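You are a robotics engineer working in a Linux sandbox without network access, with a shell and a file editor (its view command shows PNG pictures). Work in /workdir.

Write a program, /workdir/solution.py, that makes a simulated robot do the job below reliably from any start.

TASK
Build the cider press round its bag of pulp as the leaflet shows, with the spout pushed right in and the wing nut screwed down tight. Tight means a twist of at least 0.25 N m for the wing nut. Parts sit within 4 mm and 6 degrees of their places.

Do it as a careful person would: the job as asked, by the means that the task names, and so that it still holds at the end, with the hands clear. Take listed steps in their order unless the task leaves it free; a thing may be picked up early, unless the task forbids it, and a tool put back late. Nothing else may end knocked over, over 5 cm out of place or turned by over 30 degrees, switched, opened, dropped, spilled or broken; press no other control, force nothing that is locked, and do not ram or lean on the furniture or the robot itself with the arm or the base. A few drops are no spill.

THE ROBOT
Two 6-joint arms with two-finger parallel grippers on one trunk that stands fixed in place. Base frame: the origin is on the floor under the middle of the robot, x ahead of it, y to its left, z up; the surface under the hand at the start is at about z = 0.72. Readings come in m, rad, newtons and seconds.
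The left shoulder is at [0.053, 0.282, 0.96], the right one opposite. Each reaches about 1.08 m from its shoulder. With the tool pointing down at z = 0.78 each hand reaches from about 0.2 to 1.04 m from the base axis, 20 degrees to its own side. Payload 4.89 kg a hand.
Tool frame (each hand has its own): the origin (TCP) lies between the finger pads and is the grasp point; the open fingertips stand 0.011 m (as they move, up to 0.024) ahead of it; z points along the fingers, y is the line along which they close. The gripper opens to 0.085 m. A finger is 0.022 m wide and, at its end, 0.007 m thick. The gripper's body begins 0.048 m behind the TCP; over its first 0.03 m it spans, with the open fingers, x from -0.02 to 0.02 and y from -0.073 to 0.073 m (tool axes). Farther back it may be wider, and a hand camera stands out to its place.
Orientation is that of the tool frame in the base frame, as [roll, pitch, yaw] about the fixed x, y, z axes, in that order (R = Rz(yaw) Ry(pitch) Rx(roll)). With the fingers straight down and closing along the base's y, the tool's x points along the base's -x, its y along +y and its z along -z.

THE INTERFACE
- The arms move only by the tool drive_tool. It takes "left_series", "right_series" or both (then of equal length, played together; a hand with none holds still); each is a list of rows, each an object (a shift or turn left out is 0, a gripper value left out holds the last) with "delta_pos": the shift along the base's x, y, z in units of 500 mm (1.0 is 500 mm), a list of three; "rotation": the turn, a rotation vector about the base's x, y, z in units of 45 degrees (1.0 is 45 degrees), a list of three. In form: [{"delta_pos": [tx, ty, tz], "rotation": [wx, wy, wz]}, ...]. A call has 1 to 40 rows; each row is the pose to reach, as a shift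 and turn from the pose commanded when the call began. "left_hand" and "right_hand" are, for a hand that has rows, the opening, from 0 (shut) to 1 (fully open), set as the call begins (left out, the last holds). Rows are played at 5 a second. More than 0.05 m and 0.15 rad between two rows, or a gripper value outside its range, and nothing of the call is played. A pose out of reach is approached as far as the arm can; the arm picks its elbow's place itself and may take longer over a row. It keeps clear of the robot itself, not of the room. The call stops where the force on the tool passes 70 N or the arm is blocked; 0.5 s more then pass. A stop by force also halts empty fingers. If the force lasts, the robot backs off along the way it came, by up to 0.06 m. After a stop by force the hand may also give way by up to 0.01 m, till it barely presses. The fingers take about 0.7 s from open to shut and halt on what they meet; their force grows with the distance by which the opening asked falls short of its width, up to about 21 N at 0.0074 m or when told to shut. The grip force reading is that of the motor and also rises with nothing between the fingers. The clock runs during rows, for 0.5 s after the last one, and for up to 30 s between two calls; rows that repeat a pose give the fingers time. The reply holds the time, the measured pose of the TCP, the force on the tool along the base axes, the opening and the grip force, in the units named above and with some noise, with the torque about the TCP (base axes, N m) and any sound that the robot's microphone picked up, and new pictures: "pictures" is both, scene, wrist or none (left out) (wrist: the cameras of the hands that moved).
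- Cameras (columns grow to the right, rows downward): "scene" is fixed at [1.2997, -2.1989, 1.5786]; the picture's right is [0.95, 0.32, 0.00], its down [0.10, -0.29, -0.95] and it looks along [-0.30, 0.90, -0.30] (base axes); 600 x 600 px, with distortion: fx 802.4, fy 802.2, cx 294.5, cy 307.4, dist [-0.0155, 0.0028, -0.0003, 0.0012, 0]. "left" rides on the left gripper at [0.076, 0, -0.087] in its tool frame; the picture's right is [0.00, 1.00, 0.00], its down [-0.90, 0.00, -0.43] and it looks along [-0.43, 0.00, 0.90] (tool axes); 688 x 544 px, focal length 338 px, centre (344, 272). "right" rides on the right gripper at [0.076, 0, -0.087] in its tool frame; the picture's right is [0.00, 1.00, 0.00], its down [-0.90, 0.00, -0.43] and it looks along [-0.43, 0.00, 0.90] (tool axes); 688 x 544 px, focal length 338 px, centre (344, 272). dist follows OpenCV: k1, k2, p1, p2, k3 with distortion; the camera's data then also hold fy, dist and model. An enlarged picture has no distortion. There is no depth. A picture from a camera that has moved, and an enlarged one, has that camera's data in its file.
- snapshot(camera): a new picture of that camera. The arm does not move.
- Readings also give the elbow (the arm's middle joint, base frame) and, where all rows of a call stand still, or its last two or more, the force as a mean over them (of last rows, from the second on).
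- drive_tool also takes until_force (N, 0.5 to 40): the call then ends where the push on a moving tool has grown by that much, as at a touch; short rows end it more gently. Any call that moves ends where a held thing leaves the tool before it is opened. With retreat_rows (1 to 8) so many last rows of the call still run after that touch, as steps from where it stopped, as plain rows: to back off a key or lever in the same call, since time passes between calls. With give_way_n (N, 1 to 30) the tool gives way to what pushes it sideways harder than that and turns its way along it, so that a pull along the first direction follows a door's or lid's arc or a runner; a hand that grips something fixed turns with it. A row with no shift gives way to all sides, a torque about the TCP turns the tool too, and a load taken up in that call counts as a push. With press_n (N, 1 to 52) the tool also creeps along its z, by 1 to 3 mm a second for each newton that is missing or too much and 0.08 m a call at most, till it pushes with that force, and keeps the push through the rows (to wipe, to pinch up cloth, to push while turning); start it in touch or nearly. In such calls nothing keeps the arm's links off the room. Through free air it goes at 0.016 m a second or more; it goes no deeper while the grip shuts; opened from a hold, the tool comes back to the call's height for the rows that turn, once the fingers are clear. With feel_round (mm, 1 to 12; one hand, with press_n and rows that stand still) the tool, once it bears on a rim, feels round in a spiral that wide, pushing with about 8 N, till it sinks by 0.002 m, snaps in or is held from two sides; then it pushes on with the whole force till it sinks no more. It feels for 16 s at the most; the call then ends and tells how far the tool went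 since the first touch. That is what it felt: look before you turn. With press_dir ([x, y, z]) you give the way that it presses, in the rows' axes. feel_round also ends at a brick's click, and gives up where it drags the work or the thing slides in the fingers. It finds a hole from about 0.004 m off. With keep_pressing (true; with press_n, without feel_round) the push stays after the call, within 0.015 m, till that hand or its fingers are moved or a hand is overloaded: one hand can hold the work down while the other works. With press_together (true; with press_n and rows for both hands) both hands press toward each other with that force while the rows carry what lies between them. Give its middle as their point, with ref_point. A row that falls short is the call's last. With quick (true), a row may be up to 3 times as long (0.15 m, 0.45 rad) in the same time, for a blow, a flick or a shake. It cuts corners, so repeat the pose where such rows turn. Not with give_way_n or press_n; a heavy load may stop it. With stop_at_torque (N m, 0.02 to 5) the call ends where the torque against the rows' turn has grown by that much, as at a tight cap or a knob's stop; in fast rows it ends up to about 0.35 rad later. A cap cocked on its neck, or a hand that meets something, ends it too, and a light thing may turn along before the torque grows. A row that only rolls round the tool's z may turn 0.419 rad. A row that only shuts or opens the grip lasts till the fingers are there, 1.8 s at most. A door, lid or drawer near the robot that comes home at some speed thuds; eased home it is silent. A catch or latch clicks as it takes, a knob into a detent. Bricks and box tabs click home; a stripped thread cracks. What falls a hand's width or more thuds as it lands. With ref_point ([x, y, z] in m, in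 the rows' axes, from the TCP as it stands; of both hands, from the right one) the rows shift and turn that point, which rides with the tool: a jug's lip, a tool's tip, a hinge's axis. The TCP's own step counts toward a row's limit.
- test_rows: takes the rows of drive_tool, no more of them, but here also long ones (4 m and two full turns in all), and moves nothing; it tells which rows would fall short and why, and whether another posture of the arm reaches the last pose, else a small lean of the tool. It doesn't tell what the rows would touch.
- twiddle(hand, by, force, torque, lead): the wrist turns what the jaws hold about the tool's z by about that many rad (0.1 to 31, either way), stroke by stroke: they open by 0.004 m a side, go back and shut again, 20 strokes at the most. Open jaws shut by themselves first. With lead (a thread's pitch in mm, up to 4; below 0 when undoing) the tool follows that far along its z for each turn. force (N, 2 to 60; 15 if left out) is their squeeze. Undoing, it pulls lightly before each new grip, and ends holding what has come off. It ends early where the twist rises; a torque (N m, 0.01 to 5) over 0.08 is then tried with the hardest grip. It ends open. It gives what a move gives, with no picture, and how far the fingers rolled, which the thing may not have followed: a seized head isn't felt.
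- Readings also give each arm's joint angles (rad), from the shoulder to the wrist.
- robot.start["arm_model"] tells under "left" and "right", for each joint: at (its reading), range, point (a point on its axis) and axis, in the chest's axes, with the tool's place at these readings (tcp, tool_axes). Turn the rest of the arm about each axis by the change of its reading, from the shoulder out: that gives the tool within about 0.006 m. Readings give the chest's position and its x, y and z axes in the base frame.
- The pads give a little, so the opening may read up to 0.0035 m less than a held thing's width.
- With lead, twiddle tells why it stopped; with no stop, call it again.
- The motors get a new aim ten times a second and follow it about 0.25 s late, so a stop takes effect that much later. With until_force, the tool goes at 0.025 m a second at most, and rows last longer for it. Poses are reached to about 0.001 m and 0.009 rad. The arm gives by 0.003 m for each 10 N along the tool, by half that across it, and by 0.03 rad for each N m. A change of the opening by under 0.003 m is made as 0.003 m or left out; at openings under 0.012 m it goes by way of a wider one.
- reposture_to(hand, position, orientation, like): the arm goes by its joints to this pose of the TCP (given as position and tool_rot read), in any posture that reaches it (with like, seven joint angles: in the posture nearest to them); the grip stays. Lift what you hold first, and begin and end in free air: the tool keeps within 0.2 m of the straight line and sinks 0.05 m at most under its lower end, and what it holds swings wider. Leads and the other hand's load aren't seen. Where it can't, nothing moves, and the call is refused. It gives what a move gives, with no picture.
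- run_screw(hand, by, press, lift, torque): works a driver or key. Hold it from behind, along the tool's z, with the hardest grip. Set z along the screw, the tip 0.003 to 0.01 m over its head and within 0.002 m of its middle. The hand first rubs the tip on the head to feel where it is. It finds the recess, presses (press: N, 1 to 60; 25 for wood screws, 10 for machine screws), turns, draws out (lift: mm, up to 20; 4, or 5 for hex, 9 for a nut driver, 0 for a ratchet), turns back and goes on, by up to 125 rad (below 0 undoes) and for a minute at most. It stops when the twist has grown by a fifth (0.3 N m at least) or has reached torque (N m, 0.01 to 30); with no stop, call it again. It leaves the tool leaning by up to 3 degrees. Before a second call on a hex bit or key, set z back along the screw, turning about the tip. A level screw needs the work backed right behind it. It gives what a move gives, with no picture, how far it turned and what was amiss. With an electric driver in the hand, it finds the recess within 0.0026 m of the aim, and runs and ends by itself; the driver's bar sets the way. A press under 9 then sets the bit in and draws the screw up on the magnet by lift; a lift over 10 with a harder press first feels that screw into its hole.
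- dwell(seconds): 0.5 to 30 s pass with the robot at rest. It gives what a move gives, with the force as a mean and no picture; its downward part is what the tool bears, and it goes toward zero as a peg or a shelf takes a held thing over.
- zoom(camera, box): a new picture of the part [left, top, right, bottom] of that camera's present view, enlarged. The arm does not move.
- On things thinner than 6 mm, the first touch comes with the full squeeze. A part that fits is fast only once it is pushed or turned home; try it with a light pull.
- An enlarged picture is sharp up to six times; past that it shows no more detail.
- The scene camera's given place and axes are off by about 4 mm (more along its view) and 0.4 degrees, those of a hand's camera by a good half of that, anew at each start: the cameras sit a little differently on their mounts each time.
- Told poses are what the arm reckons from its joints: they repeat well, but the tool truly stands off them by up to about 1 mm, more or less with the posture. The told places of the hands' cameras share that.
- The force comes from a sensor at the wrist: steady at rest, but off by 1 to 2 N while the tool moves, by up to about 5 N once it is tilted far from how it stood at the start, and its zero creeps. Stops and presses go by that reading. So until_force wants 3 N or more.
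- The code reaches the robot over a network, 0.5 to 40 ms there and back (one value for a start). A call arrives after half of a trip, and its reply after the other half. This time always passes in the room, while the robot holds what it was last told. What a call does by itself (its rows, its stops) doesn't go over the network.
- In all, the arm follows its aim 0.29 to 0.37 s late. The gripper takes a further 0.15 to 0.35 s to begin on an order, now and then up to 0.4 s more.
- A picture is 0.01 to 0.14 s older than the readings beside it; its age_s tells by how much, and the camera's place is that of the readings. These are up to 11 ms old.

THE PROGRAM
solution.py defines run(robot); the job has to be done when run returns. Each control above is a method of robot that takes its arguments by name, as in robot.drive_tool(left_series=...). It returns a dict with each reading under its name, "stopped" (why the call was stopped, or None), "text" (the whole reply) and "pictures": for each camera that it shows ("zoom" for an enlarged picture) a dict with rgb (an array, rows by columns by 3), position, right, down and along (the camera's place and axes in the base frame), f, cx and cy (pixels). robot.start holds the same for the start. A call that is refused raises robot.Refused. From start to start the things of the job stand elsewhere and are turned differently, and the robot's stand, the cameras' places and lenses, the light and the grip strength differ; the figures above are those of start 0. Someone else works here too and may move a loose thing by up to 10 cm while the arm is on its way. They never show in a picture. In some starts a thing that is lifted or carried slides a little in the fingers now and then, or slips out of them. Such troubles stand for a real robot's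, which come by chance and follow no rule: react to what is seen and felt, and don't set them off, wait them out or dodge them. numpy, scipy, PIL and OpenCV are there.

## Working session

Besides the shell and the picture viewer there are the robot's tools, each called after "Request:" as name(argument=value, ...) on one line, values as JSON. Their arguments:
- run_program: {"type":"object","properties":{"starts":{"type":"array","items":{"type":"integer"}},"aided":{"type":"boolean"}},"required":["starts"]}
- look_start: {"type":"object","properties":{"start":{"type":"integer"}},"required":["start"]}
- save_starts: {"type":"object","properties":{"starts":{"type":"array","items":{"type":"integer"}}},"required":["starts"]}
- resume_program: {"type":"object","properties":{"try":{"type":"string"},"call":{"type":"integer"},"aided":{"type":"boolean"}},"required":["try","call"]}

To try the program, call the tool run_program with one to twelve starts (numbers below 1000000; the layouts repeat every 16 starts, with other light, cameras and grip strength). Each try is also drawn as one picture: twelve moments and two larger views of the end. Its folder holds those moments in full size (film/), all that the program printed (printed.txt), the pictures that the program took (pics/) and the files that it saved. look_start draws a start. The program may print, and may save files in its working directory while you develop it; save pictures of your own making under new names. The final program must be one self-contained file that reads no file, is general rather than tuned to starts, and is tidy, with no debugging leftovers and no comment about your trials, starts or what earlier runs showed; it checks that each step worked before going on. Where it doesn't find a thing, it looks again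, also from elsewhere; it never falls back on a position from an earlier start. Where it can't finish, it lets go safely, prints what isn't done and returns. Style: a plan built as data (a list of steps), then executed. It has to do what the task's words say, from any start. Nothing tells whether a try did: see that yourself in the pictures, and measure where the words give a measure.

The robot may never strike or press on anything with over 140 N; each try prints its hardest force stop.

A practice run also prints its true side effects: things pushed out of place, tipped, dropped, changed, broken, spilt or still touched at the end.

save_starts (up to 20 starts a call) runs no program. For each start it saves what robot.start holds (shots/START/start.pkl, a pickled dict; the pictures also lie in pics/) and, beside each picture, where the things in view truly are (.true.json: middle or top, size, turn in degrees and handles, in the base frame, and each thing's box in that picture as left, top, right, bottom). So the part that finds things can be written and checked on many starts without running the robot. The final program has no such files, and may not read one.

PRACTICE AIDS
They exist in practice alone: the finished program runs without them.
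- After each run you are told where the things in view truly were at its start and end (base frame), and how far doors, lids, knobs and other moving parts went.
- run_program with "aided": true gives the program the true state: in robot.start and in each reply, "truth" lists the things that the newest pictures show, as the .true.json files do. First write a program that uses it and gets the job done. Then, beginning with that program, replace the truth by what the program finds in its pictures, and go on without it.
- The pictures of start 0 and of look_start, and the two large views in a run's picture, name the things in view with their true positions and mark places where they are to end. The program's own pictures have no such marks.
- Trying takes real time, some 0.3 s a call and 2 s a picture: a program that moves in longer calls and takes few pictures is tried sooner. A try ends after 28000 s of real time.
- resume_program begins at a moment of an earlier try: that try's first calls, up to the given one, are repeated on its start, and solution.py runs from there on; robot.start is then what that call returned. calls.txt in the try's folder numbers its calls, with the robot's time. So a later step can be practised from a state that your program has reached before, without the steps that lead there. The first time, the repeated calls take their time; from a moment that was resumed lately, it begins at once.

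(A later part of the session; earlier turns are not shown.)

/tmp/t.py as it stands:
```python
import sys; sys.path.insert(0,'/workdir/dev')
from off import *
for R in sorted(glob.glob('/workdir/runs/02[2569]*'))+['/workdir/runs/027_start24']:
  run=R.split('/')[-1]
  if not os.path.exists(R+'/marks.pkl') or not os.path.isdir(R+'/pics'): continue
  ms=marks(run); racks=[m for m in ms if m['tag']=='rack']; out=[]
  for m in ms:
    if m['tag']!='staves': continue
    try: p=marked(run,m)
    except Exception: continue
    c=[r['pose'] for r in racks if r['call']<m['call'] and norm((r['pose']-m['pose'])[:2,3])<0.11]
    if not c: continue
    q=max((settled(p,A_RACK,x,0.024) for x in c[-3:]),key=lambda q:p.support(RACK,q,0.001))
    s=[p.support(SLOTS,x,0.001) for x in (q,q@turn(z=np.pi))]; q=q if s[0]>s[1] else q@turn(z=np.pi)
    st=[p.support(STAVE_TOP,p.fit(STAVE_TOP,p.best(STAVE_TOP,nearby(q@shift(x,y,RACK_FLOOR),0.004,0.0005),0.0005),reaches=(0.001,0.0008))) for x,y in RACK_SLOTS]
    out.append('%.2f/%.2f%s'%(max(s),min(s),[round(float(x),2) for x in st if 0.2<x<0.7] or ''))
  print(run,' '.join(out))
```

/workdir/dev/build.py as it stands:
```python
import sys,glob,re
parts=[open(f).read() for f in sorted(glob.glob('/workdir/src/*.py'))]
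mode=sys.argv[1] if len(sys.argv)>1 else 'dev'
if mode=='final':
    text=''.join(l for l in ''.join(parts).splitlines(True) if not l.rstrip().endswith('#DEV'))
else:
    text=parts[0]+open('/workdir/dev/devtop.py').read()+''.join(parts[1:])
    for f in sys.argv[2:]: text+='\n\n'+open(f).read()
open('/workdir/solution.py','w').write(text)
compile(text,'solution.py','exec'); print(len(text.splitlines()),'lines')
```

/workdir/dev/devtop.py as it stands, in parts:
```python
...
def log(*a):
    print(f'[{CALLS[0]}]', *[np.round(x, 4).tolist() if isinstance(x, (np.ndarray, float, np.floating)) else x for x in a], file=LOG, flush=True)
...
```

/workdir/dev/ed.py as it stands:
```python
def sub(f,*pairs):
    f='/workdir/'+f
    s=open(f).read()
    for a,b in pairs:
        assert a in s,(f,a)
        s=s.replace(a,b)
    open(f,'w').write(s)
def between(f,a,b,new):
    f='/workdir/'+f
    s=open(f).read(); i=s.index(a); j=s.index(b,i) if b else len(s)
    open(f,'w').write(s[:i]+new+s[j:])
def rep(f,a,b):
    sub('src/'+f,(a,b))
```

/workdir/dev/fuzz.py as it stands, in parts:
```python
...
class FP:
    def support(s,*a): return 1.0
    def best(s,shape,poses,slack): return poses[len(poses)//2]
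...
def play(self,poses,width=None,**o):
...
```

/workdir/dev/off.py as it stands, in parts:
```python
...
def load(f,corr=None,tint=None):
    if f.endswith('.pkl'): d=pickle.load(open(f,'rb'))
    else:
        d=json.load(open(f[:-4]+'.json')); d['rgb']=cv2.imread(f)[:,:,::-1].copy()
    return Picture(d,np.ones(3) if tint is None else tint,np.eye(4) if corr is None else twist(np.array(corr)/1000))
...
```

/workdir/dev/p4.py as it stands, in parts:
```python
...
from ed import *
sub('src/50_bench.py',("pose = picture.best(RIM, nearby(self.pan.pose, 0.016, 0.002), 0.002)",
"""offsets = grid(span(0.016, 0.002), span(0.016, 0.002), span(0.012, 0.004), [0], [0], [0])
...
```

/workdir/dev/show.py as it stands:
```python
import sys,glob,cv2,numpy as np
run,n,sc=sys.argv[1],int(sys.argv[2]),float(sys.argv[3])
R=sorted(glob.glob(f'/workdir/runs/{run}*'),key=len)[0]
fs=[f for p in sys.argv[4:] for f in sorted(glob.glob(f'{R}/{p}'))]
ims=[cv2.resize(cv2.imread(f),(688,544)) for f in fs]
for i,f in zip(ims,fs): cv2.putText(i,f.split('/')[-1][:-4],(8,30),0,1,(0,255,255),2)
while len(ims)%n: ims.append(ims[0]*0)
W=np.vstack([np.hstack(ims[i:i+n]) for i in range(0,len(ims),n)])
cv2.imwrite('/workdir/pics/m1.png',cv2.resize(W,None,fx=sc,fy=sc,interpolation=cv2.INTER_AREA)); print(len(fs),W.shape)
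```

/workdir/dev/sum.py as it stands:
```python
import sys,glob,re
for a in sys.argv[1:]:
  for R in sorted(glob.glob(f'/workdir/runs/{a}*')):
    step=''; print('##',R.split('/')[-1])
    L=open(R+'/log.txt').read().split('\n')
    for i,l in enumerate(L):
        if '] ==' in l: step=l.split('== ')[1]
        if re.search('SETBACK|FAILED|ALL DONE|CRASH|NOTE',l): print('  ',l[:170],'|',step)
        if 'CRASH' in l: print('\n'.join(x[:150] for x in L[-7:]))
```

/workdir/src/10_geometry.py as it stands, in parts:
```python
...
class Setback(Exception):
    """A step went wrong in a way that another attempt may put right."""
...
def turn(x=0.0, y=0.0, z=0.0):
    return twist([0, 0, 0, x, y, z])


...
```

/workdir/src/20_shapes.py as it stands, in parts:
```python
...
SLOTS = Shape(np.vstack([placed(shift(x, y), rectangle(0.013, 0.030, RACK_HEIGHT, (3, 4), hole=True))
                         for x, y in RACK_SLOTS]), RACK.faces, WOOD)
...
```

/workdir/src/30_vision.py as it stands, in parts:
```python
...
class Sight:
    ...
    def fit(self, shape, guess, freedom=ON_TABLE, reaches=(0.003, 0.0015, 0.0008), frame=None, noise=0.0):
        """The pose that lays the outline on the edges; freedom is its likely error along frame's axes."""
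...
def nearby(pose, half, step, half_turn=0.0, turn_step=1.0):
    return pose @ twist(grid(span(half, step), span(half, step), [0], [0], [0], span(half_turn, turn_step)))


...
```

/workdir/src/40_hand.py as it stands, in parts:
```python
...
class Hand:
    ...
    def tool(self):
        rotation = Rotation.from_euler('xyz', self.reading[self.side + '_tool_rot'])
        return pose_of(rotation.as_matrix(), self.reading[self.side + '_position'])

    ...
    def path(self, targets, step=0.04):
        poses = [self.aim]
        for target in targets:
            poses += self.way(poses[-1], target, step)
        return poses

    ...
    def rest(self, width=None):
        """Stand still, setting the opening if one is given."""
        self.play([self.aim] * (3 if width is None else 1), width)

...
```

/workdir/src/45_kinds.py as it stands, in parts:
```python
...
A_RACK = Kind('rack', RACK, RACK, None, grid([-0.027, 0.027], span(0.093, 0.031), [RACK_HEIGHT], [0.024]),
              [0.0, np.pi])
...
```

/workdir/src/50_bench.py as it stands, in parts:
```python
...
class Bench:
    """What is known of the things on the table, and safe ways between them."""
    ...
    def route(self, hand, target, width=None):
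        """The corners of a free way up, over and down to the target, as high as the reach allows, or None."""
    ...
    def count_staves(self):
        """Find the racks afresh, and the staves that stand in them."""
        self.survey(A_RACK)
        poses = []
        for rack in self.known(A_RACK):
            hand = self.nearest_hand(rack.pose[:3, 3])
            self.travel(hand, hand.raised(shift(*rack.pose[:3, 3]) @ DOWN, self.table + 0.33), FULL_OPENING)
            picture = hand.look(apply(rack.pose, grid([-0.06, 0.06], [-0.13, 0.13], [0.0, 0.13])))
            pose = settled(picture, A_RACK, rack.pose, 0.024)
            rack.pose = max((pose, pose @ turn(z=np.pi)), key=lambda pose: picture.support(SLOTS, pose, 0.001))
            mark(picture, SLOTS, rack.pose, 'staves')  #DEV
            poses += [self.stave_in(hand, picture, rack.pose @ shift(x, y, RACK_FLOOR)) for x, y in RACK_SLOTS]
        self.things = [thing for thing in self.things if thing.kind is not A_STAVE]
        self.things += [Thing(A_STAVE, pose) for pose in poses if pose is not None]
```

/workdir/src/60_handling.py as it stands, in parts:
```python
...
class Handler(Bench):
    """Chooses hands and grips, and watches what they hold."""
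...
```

```bash
cd /workdir && sed -i 's/    s=\[p.support(SLOTS,x,0.001) for x in (q,q@turn(z=np.pi))\]; q=q if s\[0\]>s\[1\] else q@turn(z=np.pi)/    Q=[p.fit(SLOTS,p.best(SLOTS,nearby(x,0.004,0.001),0.001),reaches=(0.0015,0.001)) for x in (q,q@turn(z=np.pi))]; s=[p.support(SLOTS,x,0.001) for x in Q]; q0=q; q=Q[int(np.argmax(s))]; out.append("d%.1f"%(1000*norm((q-q0)[:2,3])))/' /tmp/t.py && OMP_NUM_THREADS=1 python /tmp/t.py | cut -c1-330
```

```text
022_start21 d0.2 0.71/0.24 d2.2 0.67/0.15[0.68, 0.7]
022_start22 d0.2 0.66/0.10 d0.3 0.65/0.22[0.68]
022_start24 d0.5 0.71/0.18 d0.2 0.68/0.14
022_start28 d0.3 0.66/0.22 d0.2 0.64/0.29[0.62]
022_start29 d1.3 0.65/0.06 d1.9 0.67/0.21 d0.2 0.66/0.06 d0.1 0.67/0.23
022_start30 d0.3 0.64/0.08 d0.3 0.65/0.16
022_start31 d0.2 0.65/0.10 d0.1 0.67/0.26 d0.2 0.68/0.13 d0.2 0.66/0.23 d0.2 0.69/0.18 d0.2 0.72/0.20
025_start23 d0.3 0.65/0.11 d1.9 0.70/0.11
025_start24 d1.8 0.72/0.07 d0.5 0.71/0.32[0.7]
025_start45 
025_start51 d0.2 0.64/0.21 d0.3 0.66/0.18
026_start38 d1.8 0.68/0.14[0.68] d0.9 0.72/0.22
026_start39 d0.1 0.66/0.21 d1.8 0.68/0.19
026_start40 d1.5 0.65/0.22 d0.4 0.71/0.21
026_start41 
026_start42 d2.0 0.68/0.16[0.66] d0.5 0.71/0.19
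026_start43 d0.1 0.65/0.24 d1.6 0.65/0.24
026_start44 d0.2 0.65/0.15 d0.2 0.64/0.24
026_start45 
029_start41 d0.1 0.66/0.27 d1.9 0.64/0.15[0.68]
029_start45 d1.0 0.66/0.07 d1.7 0.66/0.20
029_start52 d0.1 0.66/0.21 d0.3 0.65/0.17
029_start58 d0.2 0.66/0.16 d0.5 0.64/0.15
027_start24 d0.1 0.68/0.11[0.7] d0.5 0.70/0.15 d1.8 0.71/0.10 d0.6 0.71/0.19[0.7] d0.2 0.70/0.18 d0.5 0.65/0.15 d0.2 0.71/0.10 d0.6 0.56/0.13[0.36] d0.2 0.68/0.10 d1.1 0.55/0.11[0.25] d0.2 0.68/0.18 d0.9 0.61/0.07[0.36] d0.2 0.65/0.11 d0.7 0.63/0.08 d0.3 0.68/0.17 d0.4 0.56/0.19 d0.3 0.68/0.19 d0.7 0.57/0.14[0.25] d0.2 0.65/0.10
```

```bash
cd /workdir && python - <<'E'
import sys; sys.path.insert(0,'dev')
from ed import *
rep('50_bench.py',"""            rack.pose = max((pose, pose @ turn(z=np.pi)), key=lambda pose: picture.support(SLOTS, pose, 0.001))
""","""            guesses = [picture.best(SLOTS, nearby(pose @ turn(z=angle), 0.004, 0.001), 0.001) for angle in A_RACK.turns]
            rack.pose = max((picture.fit(SLOTS, guess, reaches=(0.0015, 0.001)) for guess in guesses),
                            key=lambda pose: picture.support(SLOTS, pose, 0.001))
""")
E
cat dev/resume.py; cat runs/029_start41/steps.txt | tail -4; grep -n "41[0-3]\]" runs/029_start41/log.txt | cut -c1-150; sed -n '/^\[409\]/,/^\[413\]/p' runs/029_start41/trace.txt | cut -c1-260
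```

```text
# usage: resume.py RUN STEPINDEX [extra dev files]  -> builds solution.py, prints the call to resume from
import sys,glob,subprocess,os
R=sorted(glob.glob(f'/workdir/runs/{sys.argv[1]}*'),key=len)[0]; k=int(sys.argv[2])
subprocess.run(['python','/workdir/dev/build.py','dev','/workdir/dev/r2.py']+sys.argv[3:])
s=open('/workdir/solution.py').read().replace('RESUME = None',f'RESUME = ({os.path.basename(R)!r}, {k})'); open('/workdir/solution.py','w').write(s)
print(os.path.basename(R),[l for l in open(R+'/steps.txt') if l.startswith(f'{k} ')][0])
20 328 stand stave 14 in its pocket
21 345 put the hoop over the staves
22 376 slip the plate on the spindle
23 404 slip the block on the spindle
184:[412] SETBACK the block slipped from the right hand 
[409] t 856.0 right [0.7854, -0.3625, 0.7469] [-3.141, 0.0, 2.609] w 0.0541 F [0.12, -0.24, -0.1] M [0.05, 0.03, -0.04] {'right_hand': 0.0} None []
[410] t 857.9 right [0.7854, -0.3624, 0.7769] [-3.141, 0.0, 2.609] w 0.0541 F [0.1, -0.5, -0.4] M [0.04, 0.02, -0.05] {} None []
[411] t 859.4 right [0.7853, -0.3627, 0.8872] [3.142, -0.003, 2.609] w 0.0 F [0.2, -0.8, -0.3] M [0.11, 0.04, -0.02] {} stopped in row 4 (right hand): the held thing left the tool; the commanded pose is now the measured one []
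[412] t 860.6 right [0.7853, -0.3626, 0.8873] [3.142, -0.003, 2.609] w 0.0 F [0.43, -0.58, -0.39] M [0.09, 0.06, -0.03] {} None []
[413] t 861.6 left [0.3797, 0.5198, 1.1995] [3.138, -0.004, 3.136] w 0.0851 F [-0.16, 0.25, 0.14] M [0.0, -0.03, -0.01] {} None []
```

```bash
cd /workdir && python dev/resume.py 029_start41 23
```

```text
2287 lines
029_start41 23 404 slip the block on the spindle
```

Request:
resume_program(try="029_start41", call=404)

```text
start 41: the program ran to its end; ended at 1256 s after 198 calls; force stops 0; side effects: none; picture: runs/030_start41/film.png
truly, at the start (base frame, m): press pan middle [0.481, -0.155, 0.84], turned -110.0 degrees; oak stave middle [0.494, -0.551, 0.79], turned 154.0 degrees; oak stave middle [0.52, -0.499, 0.79], turned 154.0 degrees; oak stave middle [0.545, -0.446, 0.79], turned 154.0 degrees; oak stave middle [0.57, -0.394, 0.79], turned 154.0 degrees; oak stave middle [0.457, -0.5, 0.79], turned 154.0 degrees; oak stave middle [0.482, -0.448, 0.79], turned 154.0 degrees; oak stave middle [0.507, -0.396, 0.79], turned 154.0 degrees; oak stave middle [0.514, 0.098, 0.79], turned -166.0 degrees; oak stave middle [0.5, 0.155, 0.79], turned -166.0 degrees; oak stave middle [0.487, 0.211, 0.79], turned -166.0 degrees; oak stave middle [0.473, 0.267, 0.79], turned -166.0 degrees; oak stave middle [0.453, 0.113, 0.79], turned -166.0 degrees; oak stave middle [0.439, 0.17, 0.79], turned -166.0 degrees; oak stave middle [0.425, 0.226, 0.79], turned -166.0 degrees; basket hoop middle [0.725, -0.607, 0.741], turned -104.0 degrees
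truly, at the end (base frame, m): press pan middle [0.487, -0.157, 0.84], turned -110.0 degrees; oak stave middle [0.428, -0.184, 0.834], turned -162.0 degrees; oak stave middle [0.445, -0.213, 0.834], turned 44.0 degrees; oak stave middle [0.506, -0.236, 0.834], turned 95.0 degrees; oak stave middle [0.537, -0.226, 0.834], turned 121.0 degrees; oak stave middle [0.473, -0.231, 0.834], turned -110.0 degrees; oak stave middle [0.562, -0.202, 0.834], turned 147.0 degrees; oak stave middle [0.525, -0.091, 0.834], turned 70.0 degrees; oak stave middle [0.57, -0.138, 0.834], turned 18.0 degrees; oak stave middle [0.492, -0.087, 0.834], turned 96.0 degrees; oak stave middle [0.46, -0.097, 0.834], turned -59.0 degrees; oak stave middle [0.424, -0.152, 0.834], turned -8.0 degrees; oak stave middle [0.573, -0.171, 0.834], turned 172.0 degrees; oak stave middle [0.553, -0.109, 0.834], turned 44.0 degrees; oak stave middle [0.436, -0.12, 0.834], turned -33.0 degrees; basket hoop middle [0.5, -0.161, 0.903], turned 70.0 degrees
Setback while trying to slip the block on the spindle: the block slipped from the right hand.
ALL DONE
```

```bash
cd /workdir; grep -h -B2 "left the tool" runs/029_start41/trace.txt | cut -c1-150; echo; for r in runs/0[12]*; do grep -h "SETBACK" $r/log.txt 2>/dev/null | grep -E "slipped from|did not come|not in the fingers" | sed "s|^|$(basename $r) |" | cut -c1-90; done; cat runs/029_start52/steps.txt | sed -n '6p;22,27p'; cat runs/029_start58/steps.txt | sed -n '6p;22,27p'
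```

```text
[68] t 127.5 left [0.6689, 0.0939, 0.7466] [-3.141, -0.002, 2.334] w 0.024 F [-0.1, -0.16, -0.08] M [0.04, 0.0, -0.02] {'left_hand': 0.0} None []
[69] t 129.3 left [0.6684, 0.0939, 0.7769] [-3.141, -0.004, 2.334] w 0.024 F [0.7, 0.4, -0.9] M [-0.06, 0.12, -0.04] {} None []
[70] t 132.2 left [0.5855, 0.2168, 1.079] [3.14, 0.007, 2.559] w 0.0 F [0.2, -0.2, -0.1] M [0.03, 0.03, -0.03] {} stopped in row 12 (left hand): the h
--
[84] t 160.4 left [0.6116, 0.1659, 0.7466] [3.138, 0.003, 2.833] w 0.0381 F [0.2, 0.2, 0.7] M [-0.02, 0.03, 0.0] {'until_force': 6} None []
[85] t 161.7 left [0.6116, 0.1659, 0.7466] [3.138, 0.002, 2.833] w 0.024 F [0.08, 0.13, 0.57] M [0.0, 0.02, 0.0] {'left_hand': 0.0} None []
[86] t 163.5 left [0.6113, 0.1659, 0.7763] [3.138, 0.003, 2.833] w 0.0 F [-0.1, 0.3, 0.2] M [-0.04, -0.01, -0.02] {} stopped in row 6 (left hand): the
--
[409] t 856.0 right [0.7854, -0.3625, 0.7469] [-3.141, 0.0, 2.609] w 0.0541 F [0.12, -0.24, -0.1] M [0.05, 0.03, -0.04] {'right_hand': 0.0} None []
[410] t 857.9 right [0.7854, -0.3624, 0.7769] [-3.141, 0.0, 2.609] w 0.0541 F [0.1, -0.5, -0.4] M [0.04, 0.02, -0.05] {} None []
[411] t 859.4 right [0.7853, -0.3627, 0.8872] [3.142, -0.003, 2.609] w 0.0 F [0.2, -0.8, -0.3] M [0.11, 0.04, -0.02] {} stopped in row 4 (right hand):

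018_start3 [348] SETBACK the hoop slipped from the right hand
019_start20 [70] SETBACK the spout did not come up with the fingers
019_start22 [358] SETBACK the washer slipped from the right hand
019_start25 [343] SETBACK the block did not come up with the fingers
019_start26 [302] SETBACK the stave slipped from the right hand
019_start27 [115] SETBACK the stave slipped from the right hand
019_start27 [369] SETBACK the hoop did not come up with the fingers
019_start27 [439] SETBACK the washer slipped from the left hand
019_start28 [193] SETBACK the stave slipped from the left hand
022_start31 [133] SETBACK the stave slipped from the right hand 
022_start31 [191] SETBACK the stave slipped from the right hand 
025_start24 [312] SETBACK the hoop did not come up with the fingers 
025_start51 [66] SETBACK the spout slipped from the right hand 
025_start51 [321] SETBACK the hoop slipped from the right hand 
025_start51 [385] SETBACK the washer slipped from the right hand 
029_start41 [71] SETBACK the spout slipped from the left hand 
029_start41 [87] SETBACK the spout slipped from the left hand 
029_start41 [352] SETBACK the hoop did not come up with the fingers 
029_start41 [412] SETBACK the block slipped from the right hand 
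5 62 push the spout into its socket
21 307 put the hoop over the staves
22 322 slip the plate on the spindle
23 338 slip the block on the spindle
24 353 slip the washer on the spindle
25 368 start the wing nut on the spindle
26 386 screw the wing nut down tight
5 78 push the spout into its socket
21 334 put the hoop over the staves
22 350 slip the plate on the spindle
23 367 slip the block on the spindle
24 382 slip the washer on the spindle
25 397 start the wing nut on the spindle
26 414 screw the wing nut down tight
```

```bash
cd /workdir && cat > dev/s2.py <<'E'
_take, _travel = Handler.take, Bench.travel
ARMED = {}
def take(self, thing, choice):
    _take(self, thing, choice)
    todo = SLIPS.get(thing.kind.name, [])
    ARMED[choice.hand.side] = todo.pop(0) if todo else None
def travel(self, hand, target, width=None, alone=True):
    share = ARMED.pop(hand.side, None) if hand.load is not None else None
    if share is None:
        return _travel(self, hand, target, width, alone)
    other = self.other(hand)
    if alone and norm(other.aim[:3, 3] - other.home[:3, 3]) > 0.02: _travel(self, other, other.home, alone=False)
    poses = hand.path(self.route(hand, target))
    n = max(1, int(len(poses) * share))
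    kind = hand.load.kind; load, hand.load = hand.load, None
    hand.play(poses[1:n + 1])
    hand.play((poses[n + 1:] + [poses[-1]] * 4)[:4], 0.085); hand.rest(0.0); hand.load = load
    log('NOTE drop', kind.name, hand.tool[:3, 3])
    raise Setback(f'the {kind.name} slipped (emulated)')
Handler.take, Bench.travel = take, travel
E
cat > dev/s2a.py <<'E'
SLIPS = {'hoop': [0.35], 'plate': [0.35], 'block': [0.35], 'washer': [0.35], 'wing nut': [0.35]}
PLAN = PLAN[:26]
E
python dev/resume.py 029_start52 21 dev/s2.py dev/s2a.py
```

```text
2313 lines
029_start52 21 307 put the hoop over the staves
```

Request:
resume_program(try="029_start52", call=307)

```text
start 52: the program ran to its end; ended at 1018 s after 171 calls; force stops 0; side effects: cpress plate was dropped, not set down; cpress hoop was dropped, not set down; cpress follower was dropped, not set down; cpress nut was dropped, not set down; picture: runs/031_start52/film.png
truly, at the start (base frame, m): press pan middle [0.501, -0.172, 0.84], turned 107.0 degrees; oak stave middle [0.537, -0.591, 0.79], turned 167.0 degrees; oak stave middle [0.549, -0.534, 0.79], turned 167.0 degrees; oak stave middle [0.562, -0.477, 0.79], turned 167.0 degrees; oak stave middle [0.575, -0.421, 0.79], turned 167.0 degrees; oak stave middle [0.488, -0.55, 0.79], turned 167.0 degrees; oak stave middle [0.501, -0.493, 0.79], turned 167.0 degrees; oak stave middle [0.514, -0.437, 0.79], turned 167.0 degrees; oak stave middle [0.449, 0.059, 0.79], turned 158.0 degrees; oak stave middle [0.471, 0.113, 0.79], turned 158.0 degrees; oak stave middle [0.492, 0.167, 0.79], turned 158.0 degrees; oak stave middle [0.514, 0.221, 0.79], turned 158.0 degrees; oak stave middle [0.408, 0.107, 0.79], turned 158.0 degrees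; oak stave middle [0.43, 0.161, 0.79], turned 158.0 degrees; oak stave middle [0.451, 0.215, 0.79], turned 158.0 degrees; basket hoop middle [0.749, -0.586, 0.741], turned -36.0 degrees
truly, at the end (base frame, m): press pan middle [0.493, -0.175, 0.84], turned 106.0 degrees; oak stave middle [0.531, -0.235, 0.834], turned -48.0 degrees; oak stave middle [0.469, -0.253, 0.834], turned -100.0 degrees; oak stave middle [0.502, -0.251, 0.834], turned -74.0 degrees; oak stave middle [0.551, -0.207, 0.834], turned 158.0 degrees; oak stave middle [0.438, -0.24, 0.834], turned -125.0 degrees; oak stave middle [0.416, -0.215, 0.834], turned -151.0 degrees; oak stave middle [0.406, -0.183, 0.834], turned -177.0 degrees; oak stave middle [0.547, -0.142, 0.834], turned 29.0 degrees; oak stave middle [0.493, -0.105, 0.834], turned 80.0 degrees; oak stave middle [0.43, -0.123, 0.834], turned -48.0 degrees; oak stave middle [0.46, -0.107, 0.834], turned 106.0 degrees; oak stave middle [0.524, -0.117, 0.834], turned 55.0 degrees; oak stave middle [0.556, -0.174, 0.834], turned -177.0 degrees; oak stave middle [0.411, -0.15, 0.834], turned -22.0 degrees; basket hoop middle [0.481, -0.178, 0.903], turned -73.0 degrees
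Setback while trying to put the hoop over the staves: the hoop slipped (emulated).
Setback while trying to slip the plate on the spindle: the plate slipped (emulated).
Setback while trying to slip the block on the spindle: the block slipped (emulated).
Setback while trying to slip the washer on the spindle: the washer slipped (emulated).
Setback while trying to start the wing nut on the spindle: the wing nut slipped (emulated).
ALL DONE
```

```bash
cd /workdir && python dev/sum.py 031 | cut -c1-200
```

```text
## 031_start52
   [316] NOTE drop hoop [0.6945, -0.4887, 1.046] | put the hoop over the staves 185
   [316] SETBACK the hoop slipped (emulated)  | put the hoop over the staves 185
   [350] NOTE drop plate [0.6095, 0.1626, 1.0394] | slip the plate on the spindle 284
   [350] SETBACK the plate slipped (emulated)  | slip the plate on the spindle 284
   [386] NOTE drop block [0.6364, -0.2258, 1.0313] | slip the block on the spindle 314
   [386] SETBACK the block slipped (emulated)  | slip the block on the spindle 314
   [418] NOTE drop washer [0.6979, -0.1758, 1.0301] | slip the washer on the spindle 314
   [418] SETBACK the washer slipped (emulated)  | slip the washer on the spindle 314
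   [451] NOTE drop wing nut [0.6659, -0.0521, 1.0311] | start the wing nut on the spindle 318
   [451] SETBACK the wing nut slipped (emulated)  | start the wing nut on the spindle 318
   [478] ALL DONE | start the wing nut on the spindle 318
```

```bash
cd /workdir && cat > dev/s2a.py <<'E'
SLIPS = {'hoop': [0.6], 'plate': [0.6], 'block': [0.55], 'washer': [0.62], 'wing nut': [0.55]}
PLAN = PLAN[:26]
E
python dev/resume.py 029_start52 21 dev/s2.py dev/s2a.py
```

```text
2313 lines
029_start52 21 307 put the hoop over the staves
```

Request:
resume_program(try="029_start52", call=307)

```text
start 52: the program ran to its end; ended at 1244 s after 245 calls; force stops 0; side effects: cpress plate was dropped, not set down; cpress hoop was dropped, not set down; cpress follower was dropped, not set down; cpress nut was dropped, not set down; picture: runs/032_start52/film.png
truly, at the start (base frame, m): press pan middle [0.501, -0.172, 0.84], turned 107.0 degrees; oak stave middle [0.537, -0.591, 0.79], turned 167.0 degrees; oak stave middle [0.549, -0.534, 0.79], turned 167.0 degrees; oak stave middle [0.562, -0.477, 0.79], turned 167.0 degrees; oak stave middle [0.575, -0.421, 0.79], turned 167.0 degrees; oak stave middle [0.488, -0.55, 0.79], turned 167.0 degrees; oak stave middle [0.501, -0.493, 0.79], turned 167.0 degrees; oak stave middle [0.514, -0.437, 0.79], turned 167.0 degrees; oak stave middle [0.449, 0.059, 0.79], turned 158.0 degrees; oak stave middle [0.471, 0.113, 0.79], turned 158.0 degrees; oak stave middle [0.492, 0.167, 0.79], turned 158.0 degrees; oak stave middle [0.514, 0.221, 0.79], turned 158.0 degrees; oak stave middle [0.408, 0.107, 0.79], turned 158.0 degrees; oak stave middle [0.43, 0.161, 0.79], turned 158.0 degrees; oak stave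 middle [0.451, 0.215, 0.79], turned 158.0 degrees; basket hoop middle [0.749, -0.586, 0.741], turned -36.0 degrees
truly, at the end (base frame, m): press pan middle [0.493, -0.175, 0.84], turned 106.0 degrees; oak stave middle [0.531, -0.235, 0.834], turned -48.0 degrees; oak stave middle [0.469, -0.253, 0.834], turned -100.0 degrees; oak stave middle [0.502, -0.251, 0.834], turned -74.0 degrees; oak stave middle [0.551, -0.208, 0.834], turned 158.0 degrees; oak stave middle [0.438, -0.24, 0.834], turned -125.0 degrees; oak stave middle [0.416, -0.216, 0.834], turned -151.0 degrees; oak stave middle [0.406, -0.184, 0.834], turned -177.0 degrees; oak stave middle [0.545, -0.143, 0.834], turned 29.0 degrees; oak stave middle [0.493, -0.105, 0.834], turned 80.0 degrees; oak stave middle [0.431, -0.123, 0.834], turned -48.0 degrees; oak stave middle [0.461, -0.107, 0.834], turned 106.0 degrees; oak stave middle [0.524, -0.118, 0.834], turned 55.0 degrees; oak stave middle [0.556, -0.174, 0.834], turned -177.0 degrees; oak stave middle [0.411, -0.15, 0.834], turned -22.0 degrees; basket hoop middle [0.482, -0.179, 0.904], turned 106.0 degrees
Setback while trying to put the hoop over the staves: the hoop slipped (emulated).
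Setback while trying to slip the plate on the spindle: the plate slipped (emulated).
Setback while trying to slip the block on the spindle: the block slipped (emulated).
Setback while trying to slip the washer on the spindle: the washer slipped (emulated).
Setback while trying to start the wing nut on the spindle: the wing nut slipped (emulated).
ALL DONE
```

```bash
cd /workdir && python dev/sum.py 032 | cut -c1-200
```

```text
## 032_start52
   [316] NOTE drop hoop [0.5747, -0.3435, 1.0473] | put the hoop over the staves 185
   [316] SETBACK the hoop slipped (emulated)  | put the hoop over the staves 185
   [367] NOTE fallen hoop 0.9138 [0.6302, -0.3901, 0.7563] [0.1595, 0.0865, 0.9834] [0.6584, -0.7516, -0.0407] | put the hoop over the staves 185
   [367] NOTE pick right 0.004 0.0 0.1825 0.0 [0.0815, -0.0, 0.0483] | put the hoop over the staves 185
   [372] NOTE rest 0.0 [720.0, 140.0, 720.1, -0.0, -0.0, -2356.2] | put the hoop over the staves 185
   [394] NOTE fallen hoop 0.9495 [0.721, 0.1408, 0.7414] [-0.001, 0.0002, 1.0] [-0.7089, -0.7053, -0.0006] | put the hoop over the staves 185
   [421] NOTE drop plate [0.5321, -0.0527, 1.0409] | slip the plate on the spindle 541
   [421] SETBACK the plate slipped (emulated)  | slip the plate on the spindle 541
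   [452] NOTE drop block [0.5473, -0.1989, 1.0312] | slip the block on the spindle 541
   [452] SETBACK the block slipped (emulated)  | slip the block on the spindle 541
   [492] NOTE drop washer [0.5172, -0.1771, 1.0312] | slip the washer on the spindle 541
   [492] SETBACK the washer slipped (emulated)  | slip the washer on the spindle 541
   [525] NOTE drop wing nut [0.5419, -0.1364, 1.0313] | start the wing nut on the spindle 541
   [525] SETBACK the wing nut slipped (emulated)  | start the wing nut on the spindle 541
   [552] ALL DONE | start the wing nut on the spindle 541
```

View /workdir/runs/032_start52/film.png

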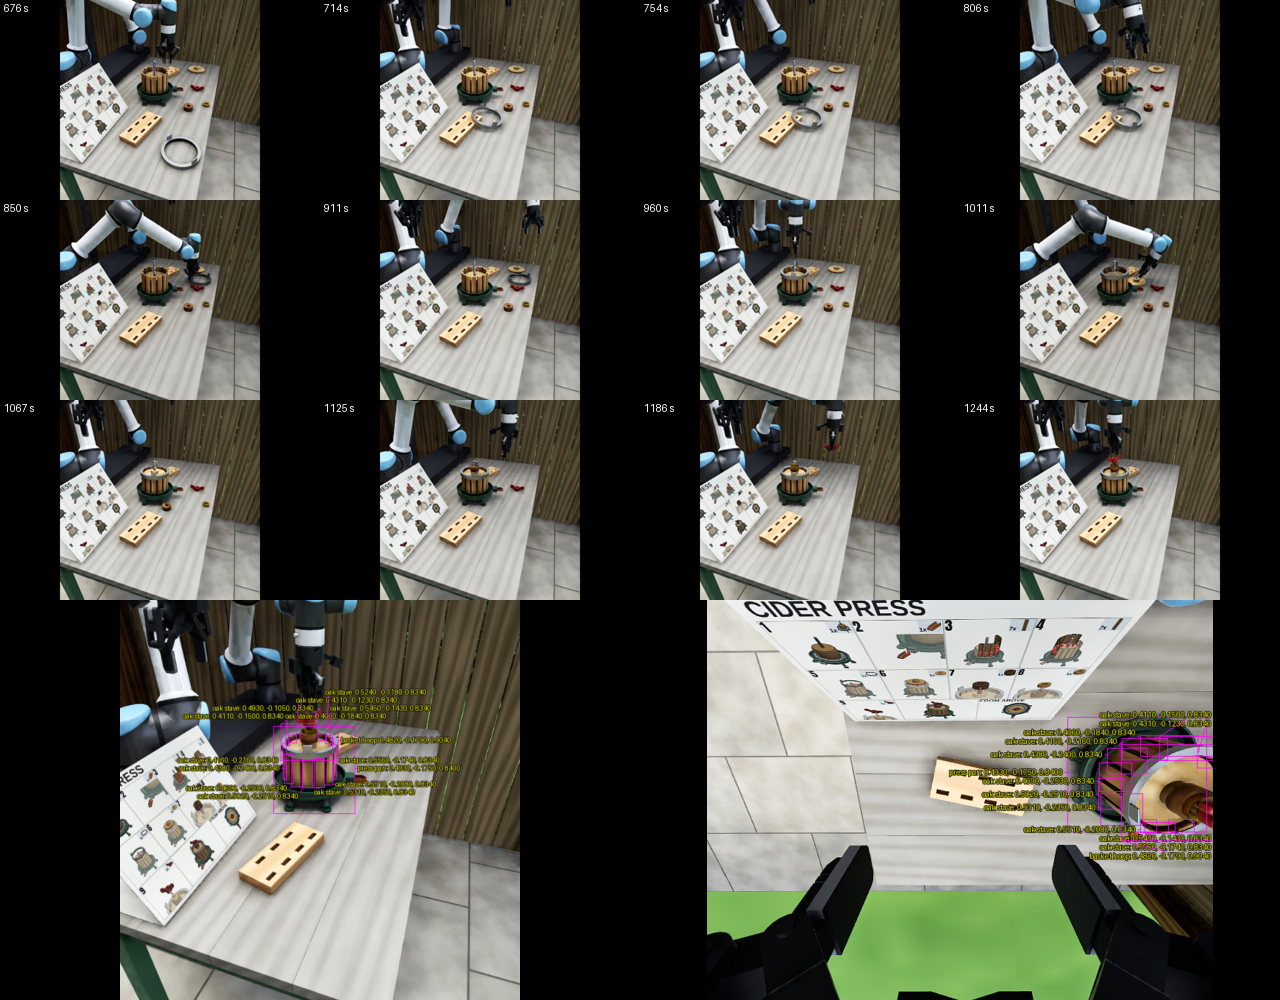

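```bash
cd /workdir && grep -E "spot (plate|block|washer|wing)|confirm" runs/032_start52/log.txt | cut -c1-150
```

```text
[321] confirm hoop 0.1 [-6.3, -0.2, 1.5, -0.0, -0.0, 946.7]
[409] confirm hoop 0.8938 [-0.1, -0.6, -0.5, 0.0, -0.0, 14.9]
[426] confirm plate 0.2237 [-3.0, -0.9, 1.1, -0.0, 0.0, 19.3]
[429] spot plate right 0.8325 0.9671 1.0 0.9211 [563.0, 51.6, 720.1, -0.0, -0.0, -95.9]
[443] confirm plate 0.7829 [-0.3, 0.3, -1.0, 0.0, 0.0, 1.6]
[457] confirm block 0.05 [-3.3, -1.9, -0.3, 0.0, 0.0, -35.7]
[460] spot block right 0.7668 0.4141 0.625 0.6625 [593.0, -286.3, 720.1, -0.0, -0.0, 33.8]
[464] spot block left 0.4849 0.3437 0.5729 0.6 [593.8, -285.9, 720.1, 0.0, 0.0, -23.8]
[468] spot block right 0.8574 0.975 1.0 0.975 [592.8, -285.7, 720.1, 0.0, 0.0, -9.8]
[483] confirm block 0.85 [-0.1, 0.2, 0.0, 0.0, -0.0, 0.0]
[497] confirm washer 0.075 [6.6, 2.0, 2.0, 0.0, 0.0, -0.2]
[500] spot washer right 0.9402 0.9167 0.9167 1.0 [630.6, -177.5, 720.1, 0.0, -0.0, -26.4]
[515] confirm washer 1.0 [0.3, 0.5, 0.1, 0.0, 0.0, 0.0]
[531] confirm wing nut 0.0 [-6.0, -6.0, -0.0, -0.0, -0.0, -1580.0]
[534] spot wing nut right 0.6384 0.5742 0.7292 0.8083 [578.5, -42.2, 720.1, -0.0, 0.0, -1077.4]
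[552] confirm wing nut 0.875 [-0.2, 0.1, 0.3, -0.0, 0.0, -31.0]
```

```bash
cd /workdir && cat > dev/s2a.py <<'E'
SLIPS = {'spout': [0.4, 0.6, 0.5]}
PLAN = PLAN[:7]
E
python dev/resume.py 029_start58 5 dev/s2.py dev/s2a.py
```

```text
2313 lines
029_start58 5 78 push the spout into its socket
```

Request:
resume_program(try="029_start58", call=78)

```text
start 58: the program ran to its end; ended at 962 s after 304 calls; force stops 0; side effects: none; picture: runs/033_start58/film.png
truly, at the start (base frame, m): press pan middle [0.423, -0.08, 0.84], turned 92.0 degrees; oak stave middle [0.58, -0.422, 0.79], turned 179.0 degrees; oak stave middle [0.58, -0.364, 0.79], turned 179.0 degrees; oak stave middle [0.581, -0.306, 0.79], turned 179.0 degrees; oak stave middle [0.581, -0.248, 0.79], turned 179.0 degrees; oak stave middle [0.524, -0.392, 0.79], turned 179.0 degrees; oak stave middle [0.524, -0.334, 0.79], turned 179.0 degrees; oak stave middle [0.525, -0.276, 0.79], turned 179.0 degrees; oak stave middle [0.439, 0.176, 0.79], turned 148.0 degrees; oak stave middle [0.469, 0.225, 0.79], turned 148.0 degrees; oak stave middle [0.499, 0.275, 0.79], turned 148.0 degrees; oak stave middle [0.53, 0.324, 0.79], turned 148.0 degrees; oak stave middle [0.406, 0.23, 0.79], turned 148.0 degrees; oak stave middle [0.437, 0.279, 0.79], turned 148.0 degrees; oak stave middle [0.467, 0.329, 0.79], turned 148.0 degrees; basket hoop middle [0.756, -0.434, 0.741], turned -117.0 degrees
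truly, at the end (base frame, m): press pan middle [0.423, -0.08, 0.84], turned 92.0 degrees; oak stave middle [0.588, -0.418, 0.79], turned 165.0 degrees; oak stave middle [0.603, -0.362, 0.79], turned 165.0 degrees; oak stave middle [0.618, -0.306, 0.79], turned 165.0 degrees; oak stave middle [0.633, -0.25, 0.79], turned 165.0 degrees; oak stave middle [0.542, -0.375, 0.79], turned 165.0 degrees; oak stave middle [0.557, -0.319, 0.79], turned 165.0 degrees; oak stave middle [0.575, -0.265, 0.79], turned 165.0 degrees; oak stave middle [0.439, 0.176, 0.79], turned 148.0 degrees; oak stave middle [0.469, 0.225, 0.79], turned 148.0 degrees; oak stave middle [0.499, 0.275, 0.79], turned 148.0 degrees; oak stave middle [0.53, 0.324, 0.79], turned 148.0 degrees; oak stave middle [0.406, 0.23, 0.79], turned 148.0 degrees; oak stave middle [0.437, 0.279, 0.79], turned 148.0 degrees; oak stave middle [0.467, 0.329, 0.79], turned 148.0 degrees; basket hoop middle [0.756, -0.434, 0.741], turned -117.0 degrees
Setback while trying to push the spout into its socket: the spout slipped (emulated).
Setback while trying to push the spout into its socket: the spout slipped (emulated).
Setback while trying to push the spout into its socket: the spout slipped from the left hand.
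Setback while trying to push the spout into its socket: no hand can get at the spout.
Setback while trying to push the spout into its socket: no hand can get at the spout.
FAILED push the spout into its socket
```

```bash
cd /workdir && python dev/sum.py 033 | cut -c1-200
```

```text
## 033_start58
   [88] NOTE drop spout [0.5587, -0.2571, 1.1046] | push the spout into its socket 185
   [88] SETBACK the spout slipped (emulated)  | push the spout into its socket 185
   [148] NOTE fallen spout 1.0 [0.5933, -0.1441, 0.727] [0.0002, -0.0039, -1.0] [0.0587, 0.9983, -0.0039] | push the spout into its socket 185
   [148] NOTE pick right 0.066 1.4 0.785 2.3562 [0.0, 0.017, -0.013] | push the spout into its socket 185
   [154] NOTE rest 1.4 [624.8, 55.2, 731.6, 656.8, -1585.7, -1882.6] | push the spout into its socket 185
   [176] NOTE fallen spout 0.9617 [0.6178, 0.0636, 0.7311] [-0.7061, 0.7081, -0.0027] [-0.7081, -0.7061, -0.0025] | push the spout into its socket 185
   [176] NOTE pick right 0.066 0.0 0.5263 1.0472 [0.0, 0.0125, 0.0112] | push the spout into its socket 185
   [183] NOTE rest 0.0 [640.0, 20.0, 719.8, -0.0, -0.0, -2356.2] | push the spout into its socket 185
   [206] NOTE fallen spout 0.9365 [0.6385, 0.0221, 0.7266] [-0.005, -0.0026, 1.0] [-0.6977, -0.7164, -0.0053] | push the spout into its socket 185
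   [216] NOTE drop spout [0.4577, -0.3776, 1.1505] | push the spout into its socket 185
   [216] SETBACK the spout slipped (emulated)  | push the spout into its socket 185
   [278] NOTE fallen spout 0.8707 [0.4059, -0.2626, 0.7511] [-0.0107, 0.9999, -0.0108] [-0.7229, -0.0003, 0.691] | push the spout into its socket 185
   [278] NOTE pick left 0.0138 0.6 0.2395 1.5708 [0.02, 0.0208, 0.007] | push the spout into its socket 185
   [286] SETBACK the spout slipped from the left hand  | push the spout into its socket 185
   [348] NOTE fallen spout 0.8914 [0.405, -0.2626, 0.7517] [-0.0216, 0.9998, -0.0059] [-0.7383, -0.012, 0.6744] | push the spout into its socket 185
   [348] NOTE drag spout left [0.1645, 0.095, 0.0] [0.0, 0.0, 0.0069] [0.0, 0.0, 24.3, 0.0, 0.0, 785.4] | push the spout into its socket 185
   [373] NOTE fallen spout 0.9837 [0.4455, -0.2709, 0.7271] [-0.0069, 0.0014, 1.0] [-0.977, 0.213, -0.007] | push the spout into its socket 185
   [373] SETBACK no hand can get at the spout  | push the spout into its socket 185
   [380] SETBACK no hand can get at the spout  | push the spout into its socket 185
   [380] FAILED push the spout into its socket | push the spout into its socket 185
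```

View /workdir/runs/033_start58/film.png

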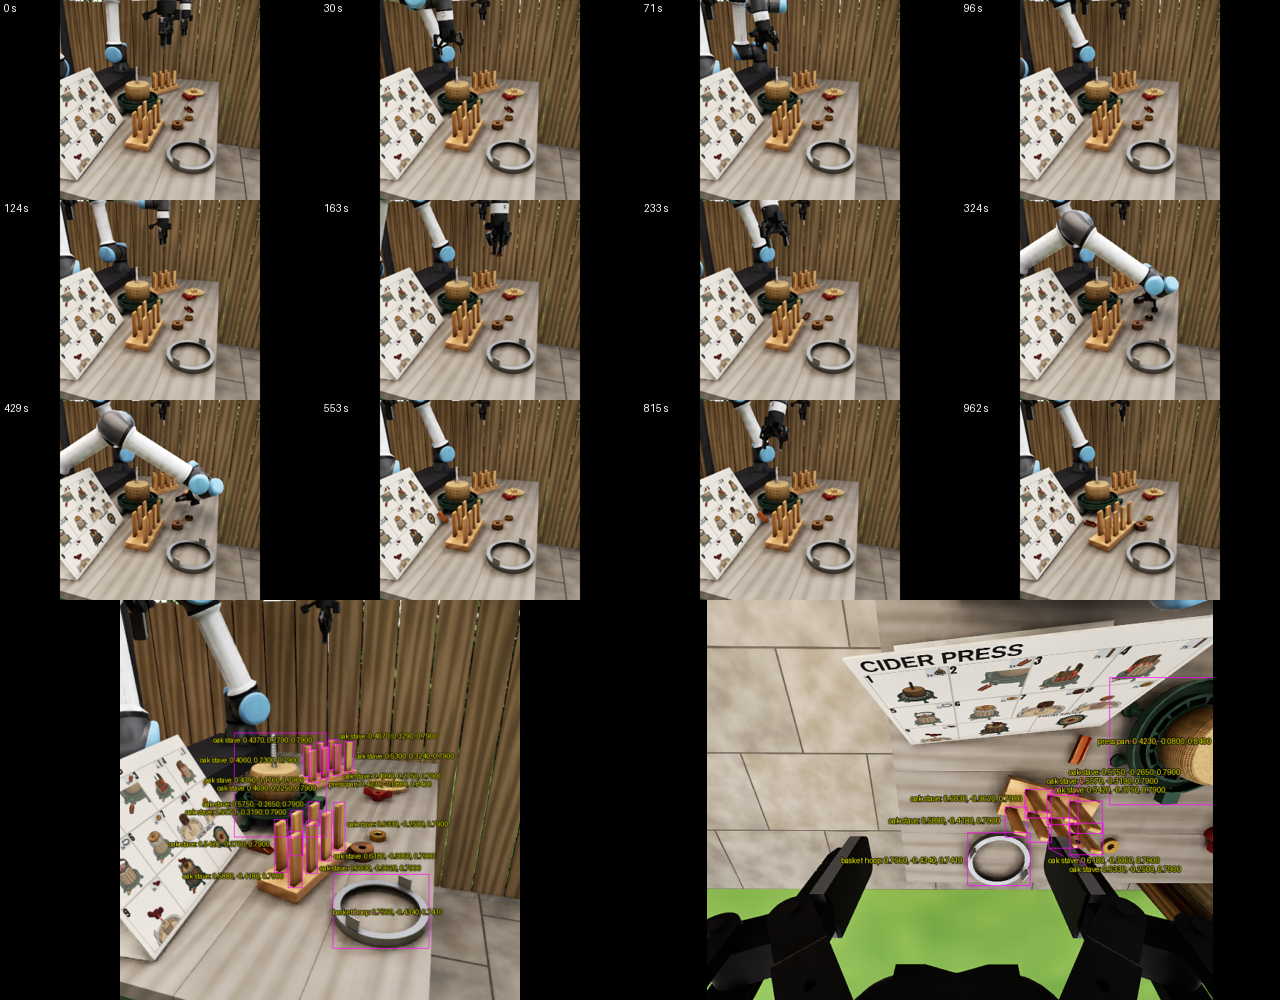

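```bash
cd /workdir && awk -F'[][]' '($2>=278 && $2<=287)||($2>=348 && $2<=356)' runs/033_start58/trace.txt | cut -c1-210; awk -F'[][]' '$2>=349' runs/033_start58/log.txt | cut -c1-160; python dev/show.py 033 2 0.8 m148_fallen.jpg m278_fallen.jpg m348_fallen.jpg m373_fallen.jpg
```

```text
[279] t 676.4 right [0.3676, -0.5092, 1.1699] [-3.047, -0.012, 2.374] w 0.0851 F [-0.4, 0.4, -0.2] M [-0.04, -0.07, -0.01] {} None []
[280] t 678.7 right [0.3799, -0.5464, 1.1997] [-3.138, 0.002, 3.138] w 0.0851 F [-0.32, 0.03, -0.22] M [0.02, -0.05, -0.01] {} None []
[281] t 685.6 left [0.4226, -0.2611, 0.8481] [-3.128, -0.241, -3.126] w 0.0317 F [0.3, -0.5, -0.2] M [0.08, 0.06, 0.02] {'left_hand': 0.37411764705882344} None []
[282] t 686.7 left [0.4152, -0.2625, 0.8191] [-3.128, -0.241, -3.135] w 0.0317 F [0.2, -0.1, -0.9] M [0.02, 0.07, 0.03] {} None []
[283] t 689.6 left [0.406, -0.2616, 0.7799] [-3.136, -0.237, -3.133] w 0.0317 F [0.1, -0.6, -0.9] M [0.08, 0.06, 0.01] {'until_force': 6} None []
[284] t 691.1 left [0.4061, -0.2616, 0.7799] [-3.136, -0.235, -3.133] w 0.014 F [0.13, -0.64, -0.43] M [0.1, -0.02, 0.01] {'left_hand': 0.0} None []
[285] t 692.9 left [0.4063, -0.2623, 0.8134] [-3.136, -0.235, -3.133] w 0.0 F [0.0, -0.5, -1.1] M [0.07, 0.06, 0.0] {'until_force': 12} stopped in row 7 (left hand): the held thing left the tool; the commanded 
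[286] t 694.2 left [0.4062, -0.2623, 0.8133] [-3.136, -0.237, -3.133] w 0.0 F [0.24, -0.52, -1.29] M [0.08, 0.07, 0.0] {} None []
[287] t 695.7 left [0.4062, -0.2624, 0.8536] [-3.136, -0.235, -3.133] w 0.0 F [0.1, -0.6, -1.1] M [0.08, 0.06, 0.01] {} None []
[349] t 841.0 right [0.3671, -0.509, 1.1703] [-3.049, -0.01, 2.375] w 0.0851 F [-0.5, 0.4, 0.4] M [0.0, -0.09, -0.02] {} None []
[350] t 843.2 right [0.3797, -0.5468, 1.1999] [-3.14, 0.002, 3.135] w 0.0851 F [-0.66, 0.4, 0.36] M [-0.04, -0.1, 0.01] {} None []
[351] t 851.0 left [0.405, -0.2628, 0.8773] [-3.136, 0.0, -2.353] w 0.0 F [-0.3, -0.7, -0.5] M [0.11, -0.03, 0.02] {'left_hand': 0.0} None []
[352] t 852.3 left [0.4053, -0.2624, 0.8216] [3.137, -0.003, -2.358] w 0.0 F [-0.2, -0.6, -0.6] M [0.09, -0.02, 0.02] {} None []
[353] t 861.2 left [0.4167, -0.2717, 0.7735] [-3.123, -0.004, -2.356] w 0.0 F [-0.8, -1.1, -1.0] M [0.15, -0.11, 0.01] {'until_force': 4} stopped in row 38 (left hand): the arm was blocked (forearm on something
[354] t 868.3 left [0.5801, -0.1774, 0.744] [-3.123, -0.005, -2.354] w 0.0 F [-5.1, -2.5, 6.8] M [0.16, -0.03, 0.05] {'press_n': 5, 'press_dir': [0, 0, -1]} None ['hardest press of base, trunk or arm so far: 81
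[355] t 869.6 left [0.5809, -0.1769, 0.8114] [-3.121, -0.004, -2.356] w 0.0 F [-0.1, -1.2, -1.4] M [0.16, -0.01, 0.0] {} None ['hardest press of base, trunk or arm so far: 81 N', 'stops so far: 1']
[356] t 876.0 left [0.3798, 0.5458, 1.1999] [-3.14, 0.002, -3.14] w 0.0 F [-0.71, -0.39, -0.8] M [0.18, -0.05, 0.01] {} None ['hardest press of base, trunk or arm so far: 81 N', 'stops so far: 1']
[364] cands 0.76/0.85 0.75/0.52 0.72/0.57 0.71/0.74 0.68/0.50 0.67/0.44 0.67/0.75 0.65/0.50 0.65/0.58 0.63/0.53 0.63/0.52 0.63/0.38
[373] NOTE fallen spout 0.9837 [0.4455, -0.2709, 0.7271] [-0.0069, 0.0014, 1.0] [-0.977, 0.213, -0.007]
[373] cands 
[373] choice spout -1.0 left [-9.5, 0.0, 26.6, 0.0, 0.0, 0.0] [445.6, -270.9, 719.8, 0.0, 0.0, 2926.9]
[373] SETBACK no hand can get at the spout 
[377] view pan right 0.9333 [-0.2, -0.0, 0.0, 0.0, -0.0, -0.1]
[380] spot spout right 0.8302 1.0 1.0 1.0 [445.7, -271.0, 719.8, 0.0, -0.0, 2929.3]
[380] choice spout -1.0 left [-9.5, 0.0, 26.6, 0.0, 0.0, 0.0] [445.7, -271.0, 719.8, 0.0, -0.0, 2929.3]
[380] SETBACK no hand can get at the spout 
[380] FAILED push the spout into its socket
4 (1088, 1376, 3)
```

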